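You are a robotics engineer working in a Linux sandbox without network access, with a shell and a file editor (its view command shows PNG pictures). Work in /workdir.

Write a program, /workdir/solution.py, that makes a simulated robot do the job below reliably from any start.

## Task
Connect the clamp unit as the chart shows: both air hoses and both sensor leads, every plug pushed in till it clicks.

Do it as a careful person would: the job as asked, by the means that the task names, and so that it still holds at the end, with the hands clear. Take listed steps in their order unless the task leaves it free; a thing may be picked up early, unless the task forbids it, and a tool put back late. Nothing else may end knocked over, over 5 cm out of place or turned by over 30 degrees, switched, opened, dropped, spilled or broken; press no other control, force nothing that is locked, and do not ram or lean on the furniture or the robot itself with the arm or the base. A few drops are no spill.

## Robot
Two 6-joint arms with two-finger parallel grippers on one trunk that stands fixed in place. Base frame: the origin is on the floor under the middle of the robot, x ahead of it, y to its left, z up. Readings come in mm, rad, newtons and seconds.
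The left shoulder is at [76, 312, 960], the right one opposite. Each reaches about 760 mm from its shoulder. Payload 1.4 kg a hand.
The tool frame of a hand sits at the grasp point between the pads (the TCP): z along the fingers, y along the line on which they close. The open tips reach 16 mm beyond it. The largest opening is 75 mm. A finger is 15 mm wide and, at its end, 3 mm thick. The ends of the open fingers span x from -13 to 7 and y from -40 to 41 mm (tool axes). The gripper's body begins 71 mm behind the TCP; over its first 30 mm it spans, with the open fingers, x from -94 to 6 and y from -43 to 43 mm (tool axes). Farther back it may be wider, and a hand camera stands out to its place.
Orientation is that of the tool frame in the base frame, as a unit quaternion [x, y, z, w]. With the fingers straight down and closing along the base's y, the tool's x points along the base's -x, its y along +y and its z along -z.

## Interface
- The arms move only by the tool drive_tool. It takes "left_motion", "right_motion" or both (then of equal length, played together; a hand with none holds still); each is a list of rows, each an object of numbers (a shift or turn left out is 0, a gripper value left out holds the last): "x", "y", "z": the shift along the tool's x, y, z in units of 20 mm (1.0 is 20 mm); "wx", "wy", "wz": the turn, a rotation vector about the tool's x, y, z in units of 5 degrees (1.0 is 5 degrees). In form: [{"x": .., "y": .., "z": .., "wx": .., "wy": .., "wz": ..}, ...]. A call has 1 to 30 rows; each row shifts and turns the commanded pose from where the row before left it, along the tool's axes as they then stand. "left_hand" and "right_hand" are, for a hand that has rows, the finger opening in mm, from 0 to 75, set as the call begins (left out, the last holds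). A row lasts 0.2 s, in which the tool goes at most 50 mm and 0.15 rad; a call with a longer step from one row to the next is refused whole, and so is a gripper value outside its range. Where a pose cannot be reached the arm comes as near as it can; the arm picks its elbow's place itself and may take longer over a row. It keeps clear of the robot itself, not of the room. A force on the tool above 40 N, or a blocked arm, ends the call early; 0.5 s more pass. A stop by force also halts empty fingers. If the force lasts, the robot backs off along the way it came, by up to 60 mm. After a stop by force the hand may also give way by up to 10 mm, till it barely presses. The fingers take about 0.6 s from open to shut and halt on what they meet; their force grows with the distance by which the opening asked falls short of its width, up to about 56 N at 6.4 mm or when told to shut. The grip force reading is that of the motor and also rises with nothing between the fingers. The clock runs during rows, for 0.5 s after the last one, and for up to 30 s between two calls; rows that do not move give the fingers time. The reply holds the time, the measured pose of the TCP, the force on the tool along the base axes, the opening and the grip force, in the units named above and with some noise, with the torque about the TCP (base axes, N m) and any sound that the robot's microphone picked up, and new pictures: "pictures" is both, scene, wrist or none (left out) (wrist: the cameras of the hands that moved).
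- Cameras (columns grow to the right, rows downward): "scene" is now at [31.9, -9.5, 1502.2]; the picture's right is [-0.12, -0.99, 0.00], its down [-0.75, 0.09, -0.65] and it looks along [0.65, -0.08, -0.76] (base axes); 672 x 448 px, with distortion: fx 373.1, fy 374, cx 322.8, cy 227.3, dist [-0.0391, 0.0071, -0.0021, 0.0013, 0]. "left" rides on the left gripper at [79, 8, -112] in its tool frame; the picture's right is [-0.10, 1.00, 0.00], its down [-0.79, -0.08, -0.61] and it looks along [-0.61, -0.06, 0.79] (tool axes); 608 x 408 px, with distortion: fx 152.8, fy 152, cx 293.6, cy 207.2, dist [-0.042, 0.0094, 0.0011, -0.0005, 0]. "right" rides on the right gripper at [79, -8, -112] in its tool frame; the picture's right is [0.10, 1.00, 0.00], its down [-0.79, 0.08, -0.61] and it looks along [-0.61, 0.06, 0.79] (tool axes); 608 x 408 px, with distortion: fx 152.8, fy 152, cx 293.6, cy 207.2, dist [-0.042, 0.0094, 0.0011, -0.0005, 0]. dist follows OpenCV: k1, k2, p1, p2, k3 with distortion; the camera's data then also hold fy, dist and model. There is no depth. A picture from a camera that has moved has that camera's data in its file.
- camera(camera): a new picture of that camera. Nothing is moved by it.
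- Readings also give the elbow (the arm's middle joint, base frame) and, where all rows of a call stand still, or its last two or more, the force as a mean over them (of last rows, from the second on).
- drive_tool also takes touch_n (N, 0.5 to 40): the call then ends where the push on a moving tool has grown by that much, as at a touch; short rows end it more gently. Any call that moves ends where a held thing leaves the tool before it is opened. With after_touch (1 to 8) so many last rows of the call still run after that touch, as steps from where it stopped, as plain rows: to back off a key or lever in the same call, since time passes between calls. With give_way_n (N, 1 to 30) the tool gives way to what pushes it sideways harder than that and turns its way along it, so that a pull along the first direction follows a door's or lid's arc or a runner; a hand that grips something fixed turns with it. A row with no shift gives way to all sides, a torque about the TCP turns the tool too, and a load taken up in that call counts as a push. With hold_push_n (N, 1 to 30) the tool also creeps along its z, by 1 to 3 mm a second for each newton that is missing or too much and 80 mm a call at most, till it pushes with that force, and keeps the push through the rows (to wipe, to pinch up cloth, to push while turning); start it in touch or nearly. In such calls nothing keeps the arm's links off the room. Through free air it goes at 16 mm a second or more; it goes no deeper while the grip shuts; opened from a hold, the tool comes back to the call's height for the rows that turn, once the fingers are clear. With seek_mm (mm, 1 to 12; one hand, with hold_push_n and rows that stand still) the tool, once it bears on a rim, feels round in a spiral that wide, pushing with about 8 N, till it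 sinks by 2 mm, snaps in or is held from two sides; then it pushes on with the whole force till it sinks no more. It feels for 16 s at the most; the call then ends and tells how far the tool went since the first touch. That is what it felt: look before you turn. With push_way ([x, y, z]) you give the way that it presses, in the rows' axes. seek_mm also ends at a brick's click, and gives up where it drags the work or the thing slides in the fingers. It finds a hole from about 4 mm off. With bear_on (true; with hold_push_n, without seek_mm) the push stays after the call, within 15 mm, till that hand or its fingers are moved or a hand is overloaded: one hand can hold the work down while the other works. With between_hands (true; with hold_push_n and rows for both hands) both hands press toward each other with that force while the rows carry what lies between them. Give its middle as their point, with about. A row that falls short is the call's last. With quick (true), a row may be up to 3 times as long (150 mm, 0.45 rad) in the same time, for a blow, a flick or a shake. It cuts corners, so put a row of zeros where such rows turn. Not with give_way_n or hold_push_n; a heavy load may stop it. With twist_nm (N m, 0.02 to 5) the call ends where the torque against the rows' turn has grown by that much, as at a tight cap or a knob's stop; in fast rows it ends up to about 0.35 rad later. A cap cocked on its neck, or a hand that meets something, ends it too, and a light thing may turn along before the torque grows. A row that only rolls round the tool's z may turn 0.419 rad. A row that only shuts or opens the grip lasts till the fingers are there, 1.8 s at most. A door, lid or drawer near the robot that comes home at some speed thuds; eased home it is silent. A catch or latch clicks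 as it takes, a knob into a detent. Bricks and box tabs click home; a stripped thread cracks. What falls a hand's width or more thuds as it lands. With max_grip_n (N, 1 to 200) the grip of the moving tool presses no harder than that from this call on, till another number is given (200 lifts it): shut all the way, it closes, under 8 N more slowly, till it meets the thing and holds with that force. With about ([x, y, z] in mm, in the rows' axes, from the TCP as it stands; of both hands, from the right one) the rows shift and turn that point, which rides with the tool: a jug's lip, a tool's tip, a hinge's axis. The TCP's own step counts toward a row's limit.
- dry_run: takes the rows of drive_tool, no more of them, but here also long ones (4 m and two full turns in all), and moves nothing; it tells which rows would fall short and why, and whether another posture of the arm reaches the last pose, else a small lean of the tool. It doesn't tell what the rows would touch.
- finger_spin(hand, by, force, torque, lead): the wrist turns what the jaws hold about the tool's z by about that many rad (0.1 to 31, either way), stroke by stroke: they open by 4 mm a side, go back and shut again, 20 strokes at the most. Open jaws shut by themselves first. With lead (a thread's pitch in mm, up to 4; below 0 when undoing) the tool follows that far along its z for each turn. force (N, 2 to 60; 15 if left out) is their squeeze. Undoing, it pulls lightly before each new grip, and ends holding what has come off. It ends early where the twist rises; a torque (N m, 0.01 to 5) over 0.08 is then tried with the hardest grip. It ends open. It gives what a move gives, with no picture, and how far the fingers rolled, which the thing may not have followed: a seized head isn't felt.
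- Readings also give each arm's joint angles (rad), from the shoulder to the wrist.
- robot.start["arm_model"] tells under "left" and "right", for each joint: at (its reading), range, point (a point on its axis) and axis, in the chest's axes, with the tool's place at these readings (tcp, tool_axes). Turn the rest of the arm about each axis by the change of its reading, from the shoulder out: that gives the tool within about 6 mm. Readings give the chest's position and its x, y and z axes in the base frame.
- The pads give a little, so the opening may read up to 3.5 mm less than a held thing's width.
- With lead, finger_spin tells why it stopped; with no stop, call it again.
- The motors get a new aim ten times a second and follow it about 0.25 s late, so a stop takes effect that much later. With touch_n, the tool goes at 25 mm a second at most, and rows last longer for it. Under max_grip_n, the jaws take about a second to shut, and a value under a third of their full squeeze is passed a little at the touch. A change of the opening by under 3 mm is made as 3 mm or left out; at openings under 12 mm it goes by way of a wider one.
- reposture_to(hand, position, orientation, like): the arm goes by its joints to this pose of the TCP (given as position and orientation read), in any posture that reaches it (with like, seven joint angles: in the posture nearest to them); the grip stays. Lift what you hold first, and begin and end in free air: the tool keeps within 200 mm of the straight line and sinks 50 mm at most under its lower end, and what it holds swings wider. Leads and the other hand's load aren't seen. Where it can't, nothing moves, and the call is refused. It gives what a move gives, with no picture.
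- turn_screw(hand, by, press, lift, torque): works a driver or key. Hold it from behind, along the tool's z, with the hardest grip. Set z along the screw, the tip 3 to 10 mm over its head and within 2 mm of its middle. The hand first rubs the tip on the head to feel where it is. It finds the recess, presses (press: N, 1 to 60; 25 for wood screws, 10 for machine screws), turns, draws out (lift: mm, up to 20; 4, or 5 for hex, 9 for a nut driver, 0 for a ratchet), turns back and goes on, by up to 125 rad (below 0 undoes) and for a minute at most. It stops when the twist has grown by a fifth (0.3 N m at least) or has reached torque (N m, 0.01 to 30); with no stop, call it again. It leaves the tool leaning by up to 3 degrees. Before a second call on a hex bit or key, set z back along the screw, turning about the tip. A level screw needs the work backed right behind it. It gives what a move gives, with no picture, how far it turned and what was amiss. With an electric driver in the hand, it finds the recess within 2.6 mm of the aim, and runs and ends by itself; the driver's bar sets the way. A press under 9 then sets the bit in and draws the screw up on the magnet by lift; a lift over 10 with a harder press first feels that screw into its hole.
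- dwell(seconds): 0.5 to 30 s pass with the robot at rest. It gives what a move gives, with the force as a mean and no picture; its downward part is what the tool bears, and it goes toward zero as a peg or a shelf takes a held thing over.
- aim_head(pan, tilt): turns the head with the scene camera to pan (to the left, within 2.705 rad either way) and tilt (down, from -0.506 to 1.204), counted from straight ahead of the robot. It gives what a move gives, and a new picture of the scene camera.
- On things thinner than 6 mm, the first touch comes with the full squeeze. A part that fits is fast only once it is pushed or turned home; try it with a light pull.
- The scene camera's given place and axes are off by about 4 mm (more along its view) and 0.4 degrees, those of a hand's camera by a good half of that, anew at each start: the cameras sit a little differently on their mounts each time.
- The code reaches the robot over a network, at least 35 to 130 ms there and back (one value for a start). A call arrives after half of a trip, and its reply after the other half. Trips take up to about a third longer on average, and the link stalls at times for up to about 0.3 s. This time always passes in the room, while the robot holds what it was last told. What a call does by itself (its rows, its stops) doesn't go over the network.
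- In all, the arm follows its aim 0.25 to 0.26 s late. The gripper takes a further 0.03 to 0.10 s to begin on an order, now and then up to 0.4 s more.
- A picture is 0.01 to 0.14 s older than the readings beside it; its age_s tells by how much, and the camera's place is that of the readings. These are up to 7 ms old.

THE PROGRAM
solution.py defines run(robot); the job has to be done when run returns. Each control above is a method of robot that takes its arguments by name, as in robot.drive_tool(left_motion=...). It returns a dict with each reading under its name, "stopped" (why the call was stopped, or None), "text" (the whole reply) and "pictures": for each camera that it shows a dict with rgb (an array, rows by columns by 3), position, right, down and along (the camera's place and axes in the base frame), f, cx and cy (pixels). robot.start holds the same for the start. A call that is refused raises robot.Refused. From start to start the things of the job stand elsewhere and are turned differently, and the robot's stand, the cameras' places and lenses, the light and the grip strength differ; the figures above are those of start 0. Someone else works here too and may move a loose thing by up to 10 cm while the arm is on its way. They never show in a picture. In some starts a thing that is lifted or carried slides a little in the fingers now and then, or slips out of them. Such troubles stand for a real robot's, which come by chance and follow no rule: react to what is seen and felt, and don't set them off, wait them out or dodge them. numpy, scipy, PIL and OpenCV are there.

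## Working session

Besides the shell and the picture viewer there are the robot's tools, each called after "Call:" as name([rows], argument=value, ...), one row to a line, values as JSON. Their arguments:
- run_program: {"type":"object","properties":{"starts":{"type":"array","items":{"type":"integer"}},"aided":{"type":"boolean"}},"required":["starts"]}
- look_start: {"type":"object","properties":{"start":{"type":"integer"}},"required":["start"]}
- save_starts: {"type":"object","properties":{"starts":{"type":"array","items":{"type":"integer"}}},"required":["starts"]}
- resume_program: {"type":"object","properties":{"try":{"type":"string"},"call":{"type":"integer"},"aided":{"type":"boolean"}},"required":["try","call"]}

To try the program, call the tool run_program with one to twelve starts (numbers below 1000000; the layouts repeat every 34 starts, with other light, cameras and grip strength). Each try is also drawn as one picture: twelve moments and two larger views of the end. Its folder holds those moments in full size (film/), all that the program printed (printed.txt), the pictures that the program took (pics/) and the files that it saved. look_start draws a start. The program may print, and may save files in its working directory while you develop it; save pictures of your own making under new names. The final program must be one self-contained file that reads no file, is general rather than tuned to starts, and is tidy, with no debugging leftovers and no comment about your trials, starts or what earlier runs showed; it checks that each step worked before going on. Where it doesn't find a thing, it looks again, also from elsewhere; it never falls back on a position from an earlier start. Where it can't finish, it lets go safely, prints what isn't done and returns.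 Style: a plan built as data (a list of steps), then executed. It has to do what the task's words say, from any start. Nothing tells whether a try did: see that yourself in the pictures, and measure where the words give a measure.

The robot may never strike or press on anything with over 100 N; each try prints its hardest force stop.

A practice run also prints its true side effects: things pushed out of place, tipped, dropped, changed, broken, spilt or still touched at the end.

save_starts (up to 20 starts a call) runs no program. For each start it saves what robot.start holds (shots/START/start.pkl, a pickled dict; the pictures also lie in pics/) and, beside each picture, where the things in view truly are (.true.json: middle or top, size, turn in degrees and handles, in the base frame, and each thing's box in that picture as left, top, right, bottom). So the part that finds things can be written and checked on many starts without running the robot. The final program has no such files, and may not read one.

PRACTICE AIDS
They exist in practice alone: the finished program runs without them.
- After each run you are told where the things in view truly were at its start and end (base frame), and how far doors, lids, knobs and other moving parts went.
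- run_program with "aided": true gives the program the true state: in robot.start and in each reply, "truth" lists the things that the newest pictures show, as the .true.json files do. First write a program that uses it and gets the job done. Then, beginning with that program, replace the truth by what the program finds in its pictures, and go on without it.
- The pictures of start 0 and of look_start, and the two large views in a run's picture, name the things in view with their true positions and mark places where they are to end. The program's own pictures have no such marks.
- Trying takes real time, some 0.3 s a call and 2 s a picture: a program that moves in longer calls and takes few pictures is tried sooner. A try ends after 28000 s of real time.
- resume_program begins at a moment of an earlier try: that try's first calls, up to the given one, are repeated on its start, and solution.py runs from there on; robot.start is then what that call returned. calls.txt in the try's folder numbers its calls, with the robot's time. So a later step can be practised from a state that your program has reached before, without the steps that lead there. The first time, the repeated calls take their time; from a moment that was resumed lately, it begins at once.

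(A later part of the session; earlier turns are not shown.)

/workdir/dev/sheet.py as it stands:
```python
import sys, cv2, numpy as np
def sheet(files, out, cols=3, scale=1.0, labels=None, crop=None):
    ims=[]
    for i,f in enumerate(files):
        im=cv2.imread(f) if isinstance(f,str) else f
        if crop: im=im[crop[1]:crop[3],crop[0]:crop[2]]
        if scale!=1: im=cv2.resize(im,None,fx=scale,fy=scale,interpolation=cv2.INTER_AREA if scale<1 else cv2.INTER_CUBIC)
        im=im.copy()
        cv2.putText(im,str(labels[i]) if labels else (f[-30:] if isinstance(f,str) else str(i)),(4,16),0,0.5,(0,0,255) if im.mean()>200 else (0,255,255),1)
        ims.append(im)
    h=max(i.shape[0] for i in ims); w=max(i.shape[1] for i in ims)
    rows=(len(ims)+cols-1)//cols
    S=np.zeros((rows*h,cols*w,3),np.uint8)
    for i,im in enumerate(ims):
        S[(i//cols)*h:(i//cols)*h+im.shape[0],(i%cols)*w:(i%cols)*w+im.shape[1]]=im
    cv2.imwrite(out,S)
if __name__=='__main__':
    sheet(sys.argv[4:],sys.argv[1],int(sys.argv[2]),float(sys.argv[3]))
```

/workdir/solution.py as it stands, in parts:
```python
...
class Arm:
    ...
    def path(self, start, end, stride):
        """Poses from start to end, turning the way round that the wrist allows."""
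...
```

Call:
run_program(starts=[330,331,332,333,334,335,336,337,338,339,344,370])

```text
start 330: the program ran to its end; ended at 562 s after 314 calls; force stops 0; side effects: none; picture: runs/037_start330/film.png
truly, at the start (base frame, mm): blue air hose middle [683.0, 378.0, 744.0]; blue hose plug middle [581.0, 396.0, 747.0], turned -79.0 degrees; blue hose plug middle [596.0, 321.0, 747.0], turned -79.0 degrees; black air hose middle [462.0, 95.0, 744.0]; black hose plug middle [458.0, 284.0, 747.0], turned 1.0 degrees; black hose plug middle [466.0, -95.0, 747.0], turned 1.0 degrees; yellow sensor lead middle [365.0, -221.0, 744.0]; yellow sensor plug middle [359.0, -31.0, 747.0], turned 2.0 degrees; yellow sensor plug middle [370.0, -410.0, 747.0], turned 2.0 degrees; green sensor lead middle [612.0, -504.0, 744.0]; green sensor plug middle [532.0, -439.0, 747.0], turned -107.0 degrees; green sensor plug middle [509.0, -511.0, 747.0], turned -108.0 degrees
truly, at the end (base frame, mm): blue air hose middle [404.0, 101.0, 780.0]; blue hose plug middle [499.0, 55.0, 790.0], turned 90.0 degrees; blue hose plug middle [499.0, 145.0, 790.0], turned 89.0 degrees; black air hose middle [410.0, 87.0, 782.0]; black hose plug middle [500.0, 194.0, 790.0], turned -89.0 degrees; black hose plug middle [499.0, -20.0, 790.0], turned 90.0 degrees; yellow sensor lead middle [413.0, -200.0, 776.0]; yellow sensor plug middle [499.0, -90.0, 790.0], turned -89.0 degrees; yellow sensor plug middle [499.0, -310.0, 790.0], turned 91.0 degrees; green sensor lead middle [412.0, -270.0, 778.0]; green sensor plug middle [499.0, -355.0, 790.0], turned 90.0 degrees; green sensor plug middle [499.0, -185.0, 790.0], turned 90.0 degrees
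All eight plugs clicked and are in their sockets.

start 331: the program ran to its end; ended at 601 s after 334 calls; force stops 0; side effects: none; picture: runs/037_start331/film.png
truly, at the start (base frame, mm): blue air hose middle [663.0, 389.0, 744.0]; blue hose plug middle [575.0, 443.0, 747.0], turned -100.0 degrees; blue hose plug middle [562.0, 368.0, 747.0], turned -100.0 degrees; black air hose middle [491.0, 232.0, 744.0]; black hose plug middle [505.0, 421.0, 747.0], turned -4.0 degrees; black hose plug middle [478.0, 43.0, 747.0], turned -4.0 degrees; yellow sensor lead middle [396.0, -244.0, 744.0]; yellow sensor plug middle [363.0, -58.0, 747.0], turned 10.0 degrees; yellow sensor plug middle [429.0, -431.0, 747.0], turned 10.0 degrees; green sensor lead middle [593.0, -458.0, 744.0]; green sensor plug middle [499.0, -412.0, 747.0], turned -95.0 degrees; green sensor plug middle [493.0, -488.0, 747.0], turned -95.0 degrees
truly, at the end (base frame, mm): blue air hose middle [404.0, 151.0, 780.0]; blue hose plug middle [499.0, 105.0, 790.0], turned 90.0 degrees; blue hose plug middle [499.0, 195.0, 790.0], turned 90.0 degrees; black air hose middle [410.0, 138.0, 782.0]; black hose plug middle [499.0, 245.0, 790.0], turned -89.0 degrees; black hose plug middle [499.0, 31.0, 790.0], turned 89.0 degrees; yellow sensor lead middle [413.0, -149.0, 777.0]; yellow sensor plug middle [499.0, -40.0, 790.0], turned -90.0 degrees; yellow sensor plug middle [499.0, -260.0, 790.0], turned -89.0 degrees; green sensor lead middle [412.0, -220.0, 779.0]; green sensor plug middle [499.0, -305.0, 790.0], turned 90.0 degrees; green sensor plug middle [499.0, -135.0, 790.0], turned 90.0 degrees
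All eight plugs clicked and are in their sockets.

start 332: the program ran to its end; ended at 580 s after 326 calls; force stops 0; side effects: none; picture: runs/037_start332/film.png
truly, at the start (base frame, mm): blue air hose middle [607.0, 278.0, 744.0]; blue hose plug middle [506.0, 302.0, 747.0], turned -82.0 degrees; blue hose plug middle [517.0, 227.0, 747.0], turned -82.0 degrees; black air hose middle [430.0, 90.0, 744.0]; black hose plug middle [441.0, 279.0, 747.0], turned -3.0 degrees; black hose plug middle [419.0, -99.0, 747.0], turned -3.0 degrees; yellow sensor lead middle [394.0, -371.0, 744.0]; yellow sensor plug middle [365.0, -184.0, 747.0], turned 9.0 degrees; yellow sensor plug middle [422.0, -559.0, 747.0], turned 9.0 degrees; green sensor lead middle [631.0, -558.0, 744.0]; green sensor plug middle [537.0, -514.0, 747.0], turned -94.0 degrees; green sensor plug middle [532.0, -590.0, 747.0], turned -94.0 degrees; connection chart middle [745.0, -177.0, 903.0], turned -90.0 degrees
truly, at the end (base frame, mm): blue air hose middle [404.0, 52.0, 781.0]; blue hose plug middle [499.0, 5.0, 790.0], turned 89.0 degrees; blue hose plug middle [499.0, 95.0, 790.0], turned 89.0 degrees; black air hose middle [410.0, 37.0, 782.0]; black hose plug middle [500.0, 145.0, 790.0], turned -89.0 degrees; black hose plug middle [499.0, -70.0, 790.0], turned 90.0 degrees; yellow sensor lead middle [413.0, -249.0, 776.0]; yellow sensor plug middle [499.0, -140.0, 790.0], turned -89.0 degrees; yellow sensor plug middle [499.0, -360.0, 790.0], turned -90.0 degrees; green sensor lead middle [411.0, -320.0, 779.0]; green sensor plug middle [499.0, -405.0, 790.0], turned 90.0 degrees; green sensor plug middle [499.0, -235.0, 790.0], turned 90.0 degrees
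All eight plugs clicked and are in their sockets.

start 333: the program ran to its end; ended at 516 s after 293 calls; force stops 0; side effects: none; picture: runs/037_start333/film.png
truly, at the start (base frame, mm): blue air hose middle [538.0, 282.0, 744.0]; blue hose plug middle [442.0, 319.0, 747.0], turned -89.0 degrees; blue hose plug middle [442.0, 243.0, 747.0], turned -90.0 degrees; black air hose middle [378.0, 116.0, 744.0]; black hose plug middle [347.0, 303.0, 747.0], turned 10.0 degrees; black hose plug middle [410.0, -70.0, 747.0], turned 10.0 degrees; yellow sensor lead middle [386.0, -401.0, 744.0]; yellow sensor plug middle [394.0, -212.0, 747.0], turned -2.0 degrees; yellow sensor plug middle [379.0, -590.0, 747.0], turned -2.0 degrees; green sensor lead middle [522.0, -494.0, 744.0]; green sensor plug middle [414.0, -502.0, 747.0], turned -58.0 degrees; green sensor plug middle [455.0, -566.0, 747.0], turned -58.0 degrees; connection chart middle [691.0, -135.0, 903.0], turned -89.0 degrees
truly, at the end (base frame, mm): blue air hose middle [354.0, 52.0, 780.0]; blue hose plug middle [449.0, 5.0, 790.0], turned 89.0 degrees; blue hose plug middle [449.0, 95.0, 790.0], turned 89.0 degrees; black air hose middle [360.0, 37.0, 782.0]; black hose plug middle [449.0, 145.0, 790.0], turned -89.0 degrees; black hose plug middle [449.0, -70.0, 790.0], turned 90.0 degrees; yellow sensor lead middle [363.0, -249.0, 777.0]; yellow sensor plug middle [449.0, -140.0, 790.0], turned -89.0 degrees; yellow sensor plug middle [449.0, -360.0, 790.0], turned -90.0 degrees; green sensor lead middle [362.0, -314.0, 779.0]; green sensor plug middle [449.0, -405.0, 790.0], turned 90.0 degrees; green sensor plug middle [449.0, -235.0, 790.0], turned 90.0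 degrees
All eight plugs clicked and are in their sockets.

start 334: the program ran to its end; ended at 565 s after 318 calls; force stops 0; side effects: none; picture: runs/037_start334/film.png
truly, at the start (base frame, mm): blue air hose middle [649.0, 279.0, 744.0]; blue hose plug middle [580.0, 355.0, 747.0], turned -116.0 degrees; blue hose plug middle [546.0, 287.0, 747.0], turned -116.0 degrees; black air hose middle [442.0, 175.0, 744.0]; black hose plug middle [424.0, 364.0, 747.0], turned 5.0 degrees; black hose plug middle [461.0, -13.0, 747.0], turned 5.0 degrees; yellow sensor lead middle [429.0, -340.0, 744.0]; yellow sensor plug middle [465.0, -154.0, 747.0], turned -11.0 degrees; yellow sensor plug middle [393.0, -526.0, 747.0], turned -11.0 degrees; green sensor lead middle [685.0, -462.0, 744.0]; green sensor plug middle [581.0, -461.0, 747.0], turned -69.0 degrees; green sensor plug middle [609.0, -532.0, 747.0], turned -69.0 degrees
truly, at the end (base frame, mm): blue air hose middle [404.0, 101.0, 781.0]; blue hose plug middle [499.0, 55.0, 790.0], turned 90.0 degrees; blue hose plug middle [500.0, 145.0, 790.0], turned 90.0 degrees; black air hose middle [411.0, 87.0, 782.0]; black hose plug middle [500.0, 195.0, 790.0], turned -89.0 degrees; black hose plug middle [499.0, -20.0, 790.0], turned 90.0 degrees; yellow sensor lead middle [413.0, -199.0, 776.0]; yellow sensor plug middle [499.0, -90.0, 790.0], turned -90.0 degrees; yellow sensor plug middle [499.0, -310.0, 790.0], turned -90.0 degrees; green sensor lead middle [411.0, -270.0, 779.0]; green sensor plug middle [499.0, -355.0, 790.0], turned 90.0 degrees; green sensor plug middle [499.0, -185.0, 790.0], turned 90.0 degrees
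All eight plugs clicked and are in their sockets.

start 335: the program ran to its end; ended at 595 s after 329 calls; force stops 0; side effects: none; picture: runs/037_start335/film.png
truly, at the start (base frame, mm): blue air hose middle [583.0, 362.0, 744.0]; blue hose plug middle [486.0, 396.0, 747.0], turned -88.0 degrees; blue hose plug middle [489.0, 320.0, 747.0], turned -88.0 degrees; black air hose middle [432.0, 195.0, 744.0]; black hose plug middle [429.0, 385.0, 747.0], turned 1.0 degrees; black hose plug middle [435.0, 6.0, 747.0], turned 1.0 degrees; yellow sensor lead middle [374.0, -228.0, 744.0]; yellow sensor plug middle [381.0, -39.0, 747.0], turned -2.0 degrees; yellow sensor plug middle [366.0, -418.0, 747.0], turned -2.0 degrees; green sensor lead middle [692.0, -420.0, 744.0]; green sensor plug middle [589.0, -434.0, 747.0], turned -61.0 degrees; green sensor plug middle [626.0, -500.0, 747.0], turned -61.0 degrees
truly, at the end (base frame, mm): blue air hose middle [404.0, 151.0, 780.0]; blue hose plug middle [499.0, 105.0, 790.0], turned 90.0 degrees; blue hose plug middle [500.0, 195.0, 790.0], turned 90.0 degrees; black air hose middle [410.0, 137.0, 782.0]; black hose plug middle [500.0, 245.0, 790.0], turned -89.0 degrees; black hose plug middle [499.0, 30.0, 790.0], turned 90.0 degrees; yellow sensor lead middle [413.0, -149.0, 778.0]; yellow sensor plug middle [499.0, -40.0, 790.0], turned -89.0 degrees; yellow sensor plug middle [499.0, -260.0, 790.0], turned -90.0 degrees; green sensor lead middle [411.0, -220.0, 779.0]; green sensor plug middle [499.0, -305.0, 790.0], turned 90.0 degrees; green sensor plug middle [499.0, -135.0, 790.0], turned 90.0 degrees
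All eight plugs clicked and are in their sockets.

start 336: the program ran to its end; ended at 599 s after 335 calls; force stops 0; side effects: none; picture: runs/037_start336/film.png
truly, at the start (base frame, mm): blue air hose middle [636.0, 456.0, 744.0]; blue hose plug middle [546.0, 508.0, 747.0], turned -99.0 degrees; blue hose plug middle [534.0, 433.0, 747.0], turned -99.0 degrees; black air hose middle [338.0, 168.0, 744.0]; black hose plug middle [334.0, 358.0, 747.0], turned 1.0 degrees; black hose plug middle [342.0, -21.0, 747.0], turned 1.0 degrees; yellow sensor lead middle [392.0, -230.0, 744.0]; yellow sensor plug middle [395.0, -41.0, 747.0], turned -1.0 degrees; yellow sensor plug middle [392.0, -419.0, 748.0], turned -4.0 degrees; green sensor lead middle [432.0, -349.0, 744.0]; green sensor plug middle [335.0, -311.0, 747.0], turned -89.0 degrees; green sensor plug middle [336.0, -387.0, 747.0], turned -90.0 degrees
truly, at the end (base frame, mm): blue air hose middle [354.0, 201.0, 781.0]; blue hose plug middle [450.0, 155.0, 790.0], turned 90.0 degrees; blue hose plug middle [450.0, 245.0, 790.0], turned 90.0 degrees; black air hose middle [360.0, 187.0, 782.0]; black hose plug middle [450.0, 295.0, 790.0], turned -89.0 degrees; black hose plug middle [449.0, 80.0, 790.0], turned 89.0 degrees; yellow sensor lead middle [364.0, -99.0, 775.0]; yellow sensor plug middle [449.0, 10.0, 790.0], turned -89.0 degrees; yellow sensor plug middle [449.0, -210.0, 790.0], turned -90.0 degrees; green sensor lead middle [364.0, -167.0, 773.0]; green sensor plug middle [449.0, -255.0, 790.0], turned 90.0 degrees; green sensor plug middle [449.0, -85.0, 790.0], turned 90.0 degrees
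All eight plugs clicked and are in their sockets.

start 337: the program ran to its end; ended at 563 s after 311 calls; force stops 0; side effects: none; picture: runs/037_start337/film.png
truly, at the start (base frame, mm): blue air hose middle [563.0, 309.0, 744.0]; blue hose plug middle [470.0, 355.0, 747.0], turned -95.0 degrees; blue hose plug middle [463.0, 279.0, 747.0], turned -95.0 degrees; black air hose middle [409.0, 99.0, 744.0]; black hose plug middle [399.0, 288.0, 747.0], turned 3.0 degrees; black hose plug middle [420.0, -90.0, 747.0], turned 3.0 degrees; yellow sensor lead middle [349.0, -285.0, 744.0]; yellow sensor plug middle [317.0, -98.0, 747.0], turned 10.0 degrees; yellow sensor plug middle [381.0, -471.0, 747.0], turned 10.0 degrees; green sensor lead middle [557.0, -556.0, 744.0]; green sensor plug middle [488.0, -479.0, 747.0], turned -117.0 degrees; green sensor plug middle [454.0, -547.0, 747.0], turned -117.0 degrees
truly, at the end (base frame, mm): blue air hose middle [354.0, 102.0, 780.0]; blue hose plug middle [449.0, 55.0, 790.0], turned 89.0 degrees; blue hose plug middle [450.0, 145.0, 790.0], turned 90.0 degrees; black air hose middle [360.0, 87.0, 781.0]; black hose plug middle [449.0, 194.0, 790.0], turned -89.0 degrees; black hose plug middle [449.0, -20.0, 790.0], turned 90.0 degrees; yellow sensor lead middle [363.0, -199.0, 777.0]; yellow sensor plug middle [449.0, -90.0, 790.0], turned -90.0 degrees; yellow sensor plug middle [449.0, -310.0, 790.0], turned -89.0 degrees; green sensor lead middle [361.0, -270.0, 779.0]; green sensor plug middle [449.0, -355.0, 790.0], turned 89.0 degrees; green sensor plug middle [449.0, -185.0, 790.0], turned 90.0 degrees
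All eight plugs clicked and are in their sockets.

start 338: the program ran to its end; ended at 599 s after 337 calls; force stops 0; side effects: none; picture: runs/037_start338/film.png
truly, at the start (base frame, mm): blue air hose middle [490.0, 485.0, 745.0]; blue hose plug middle [412.0, 595.0, 747.0], turned -129.0 degrees; blue hose plug middle [406.0, 377.0, 748.0], turned -58.0 degrees; black air hose middle [428.0, 348.0, 744.0]; black hose plug middle [469.0, 533.0, 749.0], turned -3.0 degrees; black hose plug middle [368.0, 169.0, 747.0], turned -21.0 degrees; yellow sensor lead middle [363.0, -167.0, 744.0]; yellow sensor plug middle [365.0, 23.0, 747.0], turned -1.0 degrees; yellow sensor plug middle [362.0, -356.0, 747.0], turned -1.0 degrees; green sensor lead middle [599.0, -329.0, 744.0]; green sensor plug middle [495.0, -324.0, 747.0], turned -71.0 degrees; green sensor plug middle [519.0, -396.0, 747.0], turned -71.0 degrees; connection chart middle [696.0, 163.0, 903.0], turned -93.0 degrees
truly, at the end (base frame, mm): blue air hose middle [355.0, 248.0, 780.0]; blue hose plug middle [450.0, 205.0, 790.0], turned 90.0 degrees; blue hose plug middle [450.0, 295.0, 790.0], turned 90.0 degrees; black air hose middle [361.0, 237.0, 781.0]; black hose plug middle [450.0, 345.0, 790.0], turned -89.0 degrees; black hose plug middle [450.0, 130.0, 790.0], turned 90.0 degrees; yellow sensor lead middle [363.0, -49.0, 776.0]; yellow sensor plug middle [449.0, 60.0, 790.0], turned -89.0 degrees; yellow sensor plug middle [449.0, -160.0, 790.0], turned -91.0 degrees; green sensor lead middle [362.0, -120.0, 779.0]; green sensor plug middle [449.0, -205.0, 790.0], turned 90.0 degrees; green sensor plug middle [449.0, -35.0, 790.0], turned 90.0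 degrees
All eight plugs clicked and are in their sockets.

start 339: the program ran to its end; ended at 604 s after 349 calls; force stops 0; side effects: none; picture: runs/037_start339/film.png
truly, at the start (base frame, mm): blue air hose middle [668.0, 491.0, 744.0]; blue hose plug middle [594.0, 563.0, 747.0], turned -113.0 degrees; blue hose plug middle [564.0, 493.0, 747.0], turned -113.0 degrees; black air hose middle [423.0, 211.0, 744.0]; black hose plug middle [452.0, 399.0, 747.0], turned -9.0 degrees; black hose plug middle [395.0, 24.0, 747.0], turned -9.0 degrees; yellow sensor lead middle [441.0, -220.0, 744.0]; yellow sensor plug middle [456.0, -31.0, 747.0], turned -4.0 degrees; yellow sensor plug middle [427.0, -409.0, 747.0], turned -4.0 degrees; green sensor lead middle [680.0, -385.0, 744.0]; green sensor plug middle [593.0, -328.0, 747.0], turned -102.0 degrees; green sensor plug middle [577.0, -402.0, 747.0], turned -102.0 degrees
truly, at the end (base frame, mm): blue air hose middle [404.0, 251.0, 781.0]; blue hose plug middle [500.0, 205.0, 790.0], turned 90.0 degrees; blue hose plug middle [500.0, 295.0, 790.0], turned 90.0 degrees; black air hose middle [411.0, 237.0, 782.0]; black hose plug middle [500.0, 345.0, 790.0], turned -89.0 degrees; black hose plug middle [499.0, 130.0, 790.0], turned 90.0 degrees; yellow sensor lead middle [413.0, -49.0, 778.0]; yellow sensor plug middle [499.0, 60.0, 790.0], turned -89.0 degrees; yellow sensor plug middle [499.0, -160.0, 790.0], turned -90.0 degrees; green sensor lead middle [411.0, -120.0, 779.0]; green sensor plug middle [499.0, -205.0, 790.0], turned 90.0 degrees; green sensor plug middle [499.0, -35.0, 790.0], turned 90.0 degrees
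All eight plugs clicked and are in their sockets.

start 344: the program ran to its end; ended at 589 s after 318 calls; force stops 0; side effects: none; picture: runs/037_start344/film.png
truly, at the start (base frame, mm): blue air hose middle [579.0, 444.0, 744.0]; blue hose plug middle [477.0, 428.0, 747.0], turned -60.0 degrees; blue hose plug middle [515.0, 362.0, 747.0], turned -60.0 degrees; black air hose middle [405.0, 194.0, 744.0]; black hose plug middle [401.0, 384.0, 747.0], turned 1.0 degrees; black hose plug middle [409.0, 5.0, 747.0], turned 1.0 degrees; yellow sensor lead middle [369.0, -300.0, 744.0]; yellow sensor plug middle [381.0, -111.0, 747.0], turned -4.0 degrees; yellow sensor plug middle [357.0, -489.0, 747.0], turned -4.0 degrees; green sensor lead middle [651.0, -448.0, 744.0]; green sensor plug middle [548.0, -430.0, 747.0], turned -79.0 degrees; green sensor plug middle [563.0, -504.0, 747.0], turned -79.0 degrees
truly, at the end (base frame, mm): blue air hose middle [354.0, 151.0, 781.0]; blue hose plug middle [449.0, 105.0, 790.0], turned 90.0 degrees; blue hose plug middle [450.0, 195.0, 790.0], turned 90.0 degrees; black air hose middle [360.0, 137.0, 782.0]; black hose plug middle [450.0, 244.0, 790.0], turned -89.0 degrees; black hose plug middle [449.0, 30.0, 790.0], turned 89.0 degrees; yellow sensor lead middle [363.0, -149.0, 776.0]; yellow sensor plug middle [449.0, -40.0, 790.0], turned -89.0 degrees; yellow sensor plug middle [449.0, -260.0, 790.0], turned -91.0 degrees; green sensor lead middle [361.0, -220.0, 780.0]; green sensor plug middle [449.0, -305.0, 790.0], turned 90.0 degrees; green sensor plug middle [449.0, -135.0, 790.0], turned 91.0 degrees
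All eight plugs clicked and are in their sockets.

start 370: the program ran to its end; ended at 602 s after 324 calls; force stops 0; side effects: none; picture: runs/037_start370/film.png
truly, at the start (base frame, mm): blue air hose middle [636.0, 456.0, 744.0]; blue hose plug middle [546.0, 508.0, 747.0], turned -99.0 degrees; blue hose plug middle [534.0, 433.0, 747.0], turned -99.0 degrees; black air hose middle [338.0, 168.0, 744.0]; black hose plug middle [334.0, 358.0, 747.0], turned 1.0 degrees; black hose plug middle [342.0, -21.0, 747.0], turned 1.0 degrees; yellow sensor lead middle [392.0, -230.0, 744.0]; yellow sensor plug middle [395.0, -41.0, 747.0], turned -1.0 degrees; yellow sensor plug middle [392.0, -419.0, 748.0], turned -4.0 degrees; green sensor lead middle [432.0, -349.0, 744.0]; green sensor plug middle [335.0, -311.0, 747.0], turned -89.0 degrees; green sensor plug middle [336.0, -387.0, 747.0], turned -90.0 degrees
truly, at the end (base frame, mm): blue air hose middle [354.0, 201.0, 781.0]; blue hose plug middle [450.0, 155.0, 790.0], turned 90.0 degrees; blue hose plug middle [450.0, 245.0, 790.0], turned 90.0 degrees; black air hose middle [361.0, 188.0, 782.0]; black hose plug middle [450.0, 295.0, 790.0], turned -89.0 degrees; black hose plug middle [449.0, 80.0, 790.0], turned 90.0 degrees; yellow sensor lead middle [363.0, -99.0, 775.0]; yellow sensor plug middle [449.0, 10.0, 790.0], turned -88.0 degrees; yellow sensor plug middle [449.0, -210.0, 790.0], turned -91.0 degrees; green sensor lead middle [364.0, -167.0, 773.0]; green sensor plug middle [449.0, -255.0, 790.0], turned 91.0 degrees; green sensor plug middle [449.0, -85.0, 790.0], turned 90.0 degrees
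All eight plugs clicked and are in their sockets.
```

```bash
cd /workdir && md5sum solution.py runs/036_start306/solution.py runs/037_start370/solution.py; cat runs/03[67]*/printed.txt | sort | uniq -c; head -c 900 runs/037_start370/calls.txt; echo; grep -ihoE 'thud[a-z]*|crack[a-z]*|slip[a-z]*|left the tool|blocked|passed its limit|refus[a-z]*' runs/03[67]*/calls.txt | sort | uniq -c; for r in runs/03[67]*; do echo -n "$(grep -c snap $r/calls.txt) "; done; echo; python3 - <<'EOF'
import glob,os,sys,cv2
sys.path.insert(0,'dev')
from sheet import sheet
ims=[];lab=[]
for r in sorted(glob.glob('runs/037*')):
    f=max(glob.glob(r+'/pics/*_scene.png'),key=lambda f:int(os.path.basename(f).split('_')[0]))
    ims.append(cv2.imread(f)[20:330,110:590]); lab.append(r[9:])
sheet(ims,'tmp/a.png',3,1.0,lab)
EOF
```

```text
e78619e684c6e6972b9b68e3cf264a9d  solution.py
e78619e684c6e6972b9b68e3cf264a9d  runs/036_start306/solution.py
e78619e684c6e6972b9b68e3cf264a9d  runs/037_start370/solution.py
     24 All eight plugs clicked and are in their sockets.
1 2.9 s drive_tool
2 5.7 s drive_tool
3 6.9 s aim_head
4 12.7 s drive_tool
5 15.3 s drive_tool
6 18.0 s drive_tool
7 21.1 s drive_tool
8 23.6 s drive_tool
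9 26.4 s drive_tool
10 26.5 s camera
11 28.6 s camera
12 33.7 s drive_tool
13 35.9 s drive_tool
14 37.7 s drive_tool
15 37.8 s camera
16 39.7 s drive_tool
17 40.7 s drive_tool
18 47.4 s drive_tool
19 48.5 s drive_tool
20 52.1 s drive_tool
21 53.9 s drive_tool
22 55.1 s drive_tool
23 56.7 s drive_tool
24 58.0 s drive_tool
25 60.8 s drive_tool
26 60.9 s camera
27 62.4 s camera
28 68.0 s drive_tool
29 70.2 s drive_tool
30 71.9 s drive_tool
31 72.0 s camera
32 74.0 s drive_tool
33 75.0 s drive_tool
34 80.7 s drive_tool
35 81.9 s drive_tool
36 83.1 s drive_tool
37 84.3 s drive_tool
38 85.8 s drive_tool
39 87.1 s drive_tool
40 88.4 s drive_tool
41 89.6 s drive_tool
42 90.8 s drive_tool
43 92.0 s drive_tool
44 93.3 s drive_tool
45 94.5 s driv
0 0 0 0 0 0 0 0 0 0 0 0 0 0 0 0 0 0 0 0 0 0 0 0 
```

View /workdir/tmp/a.png

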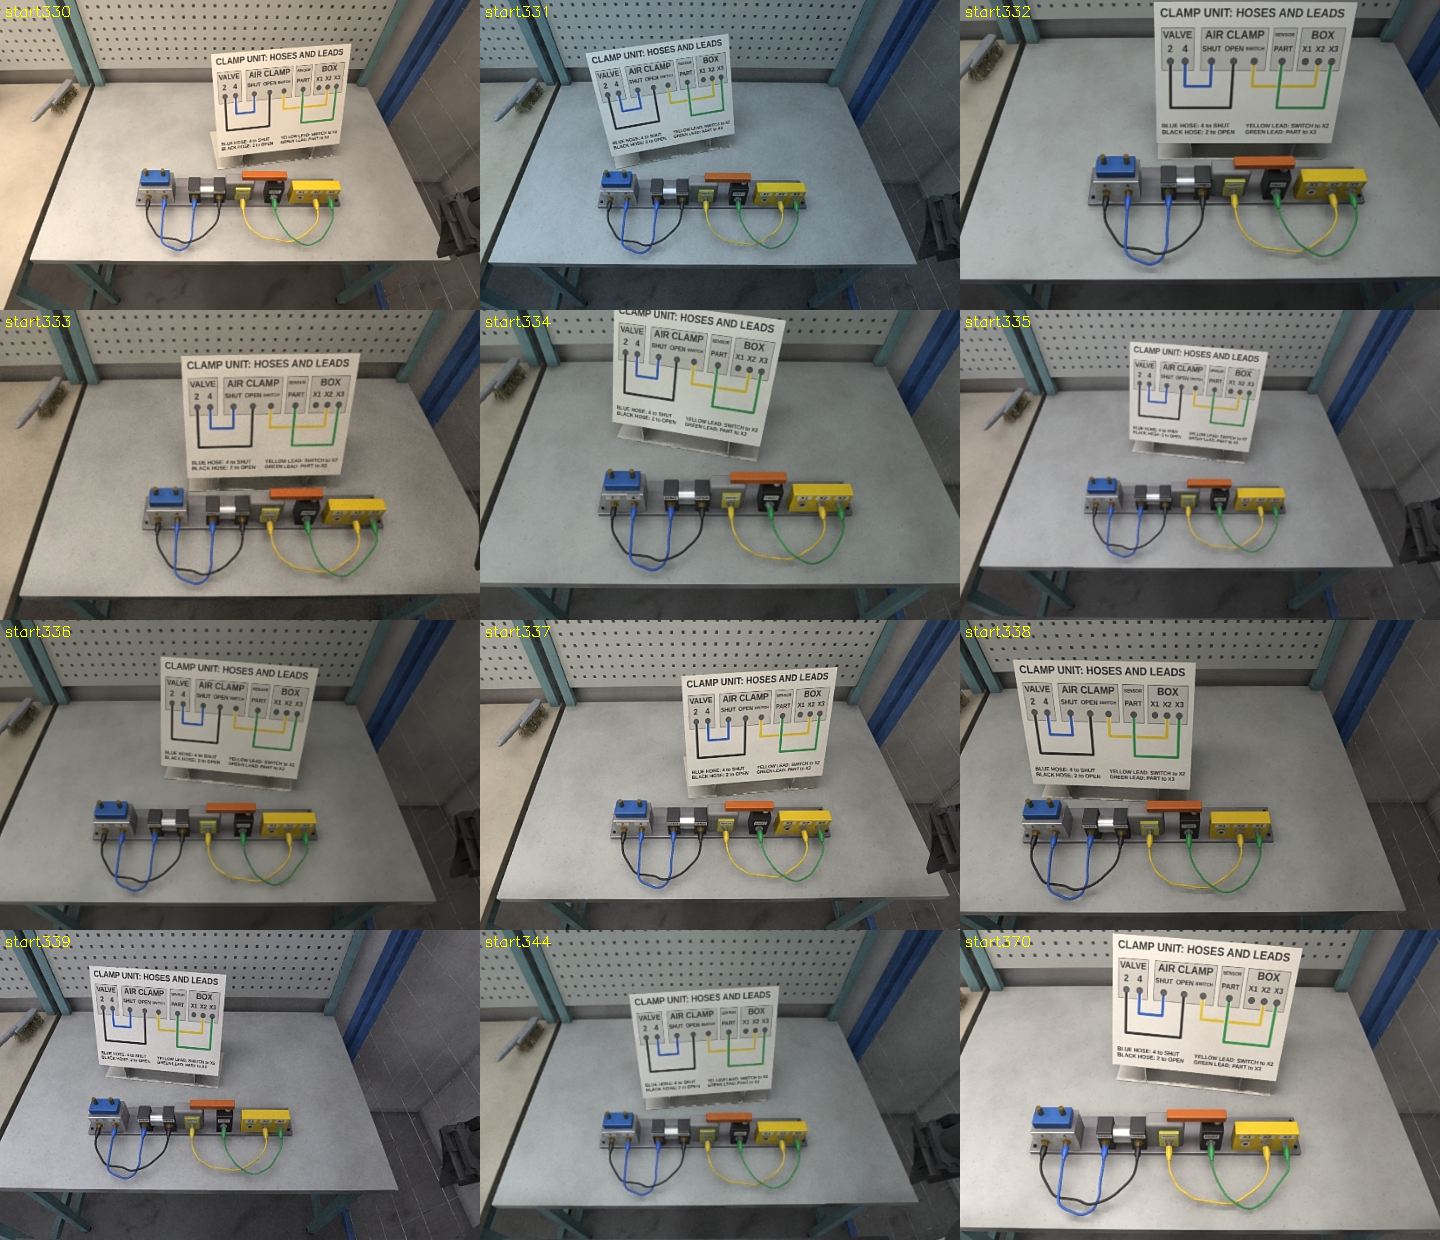

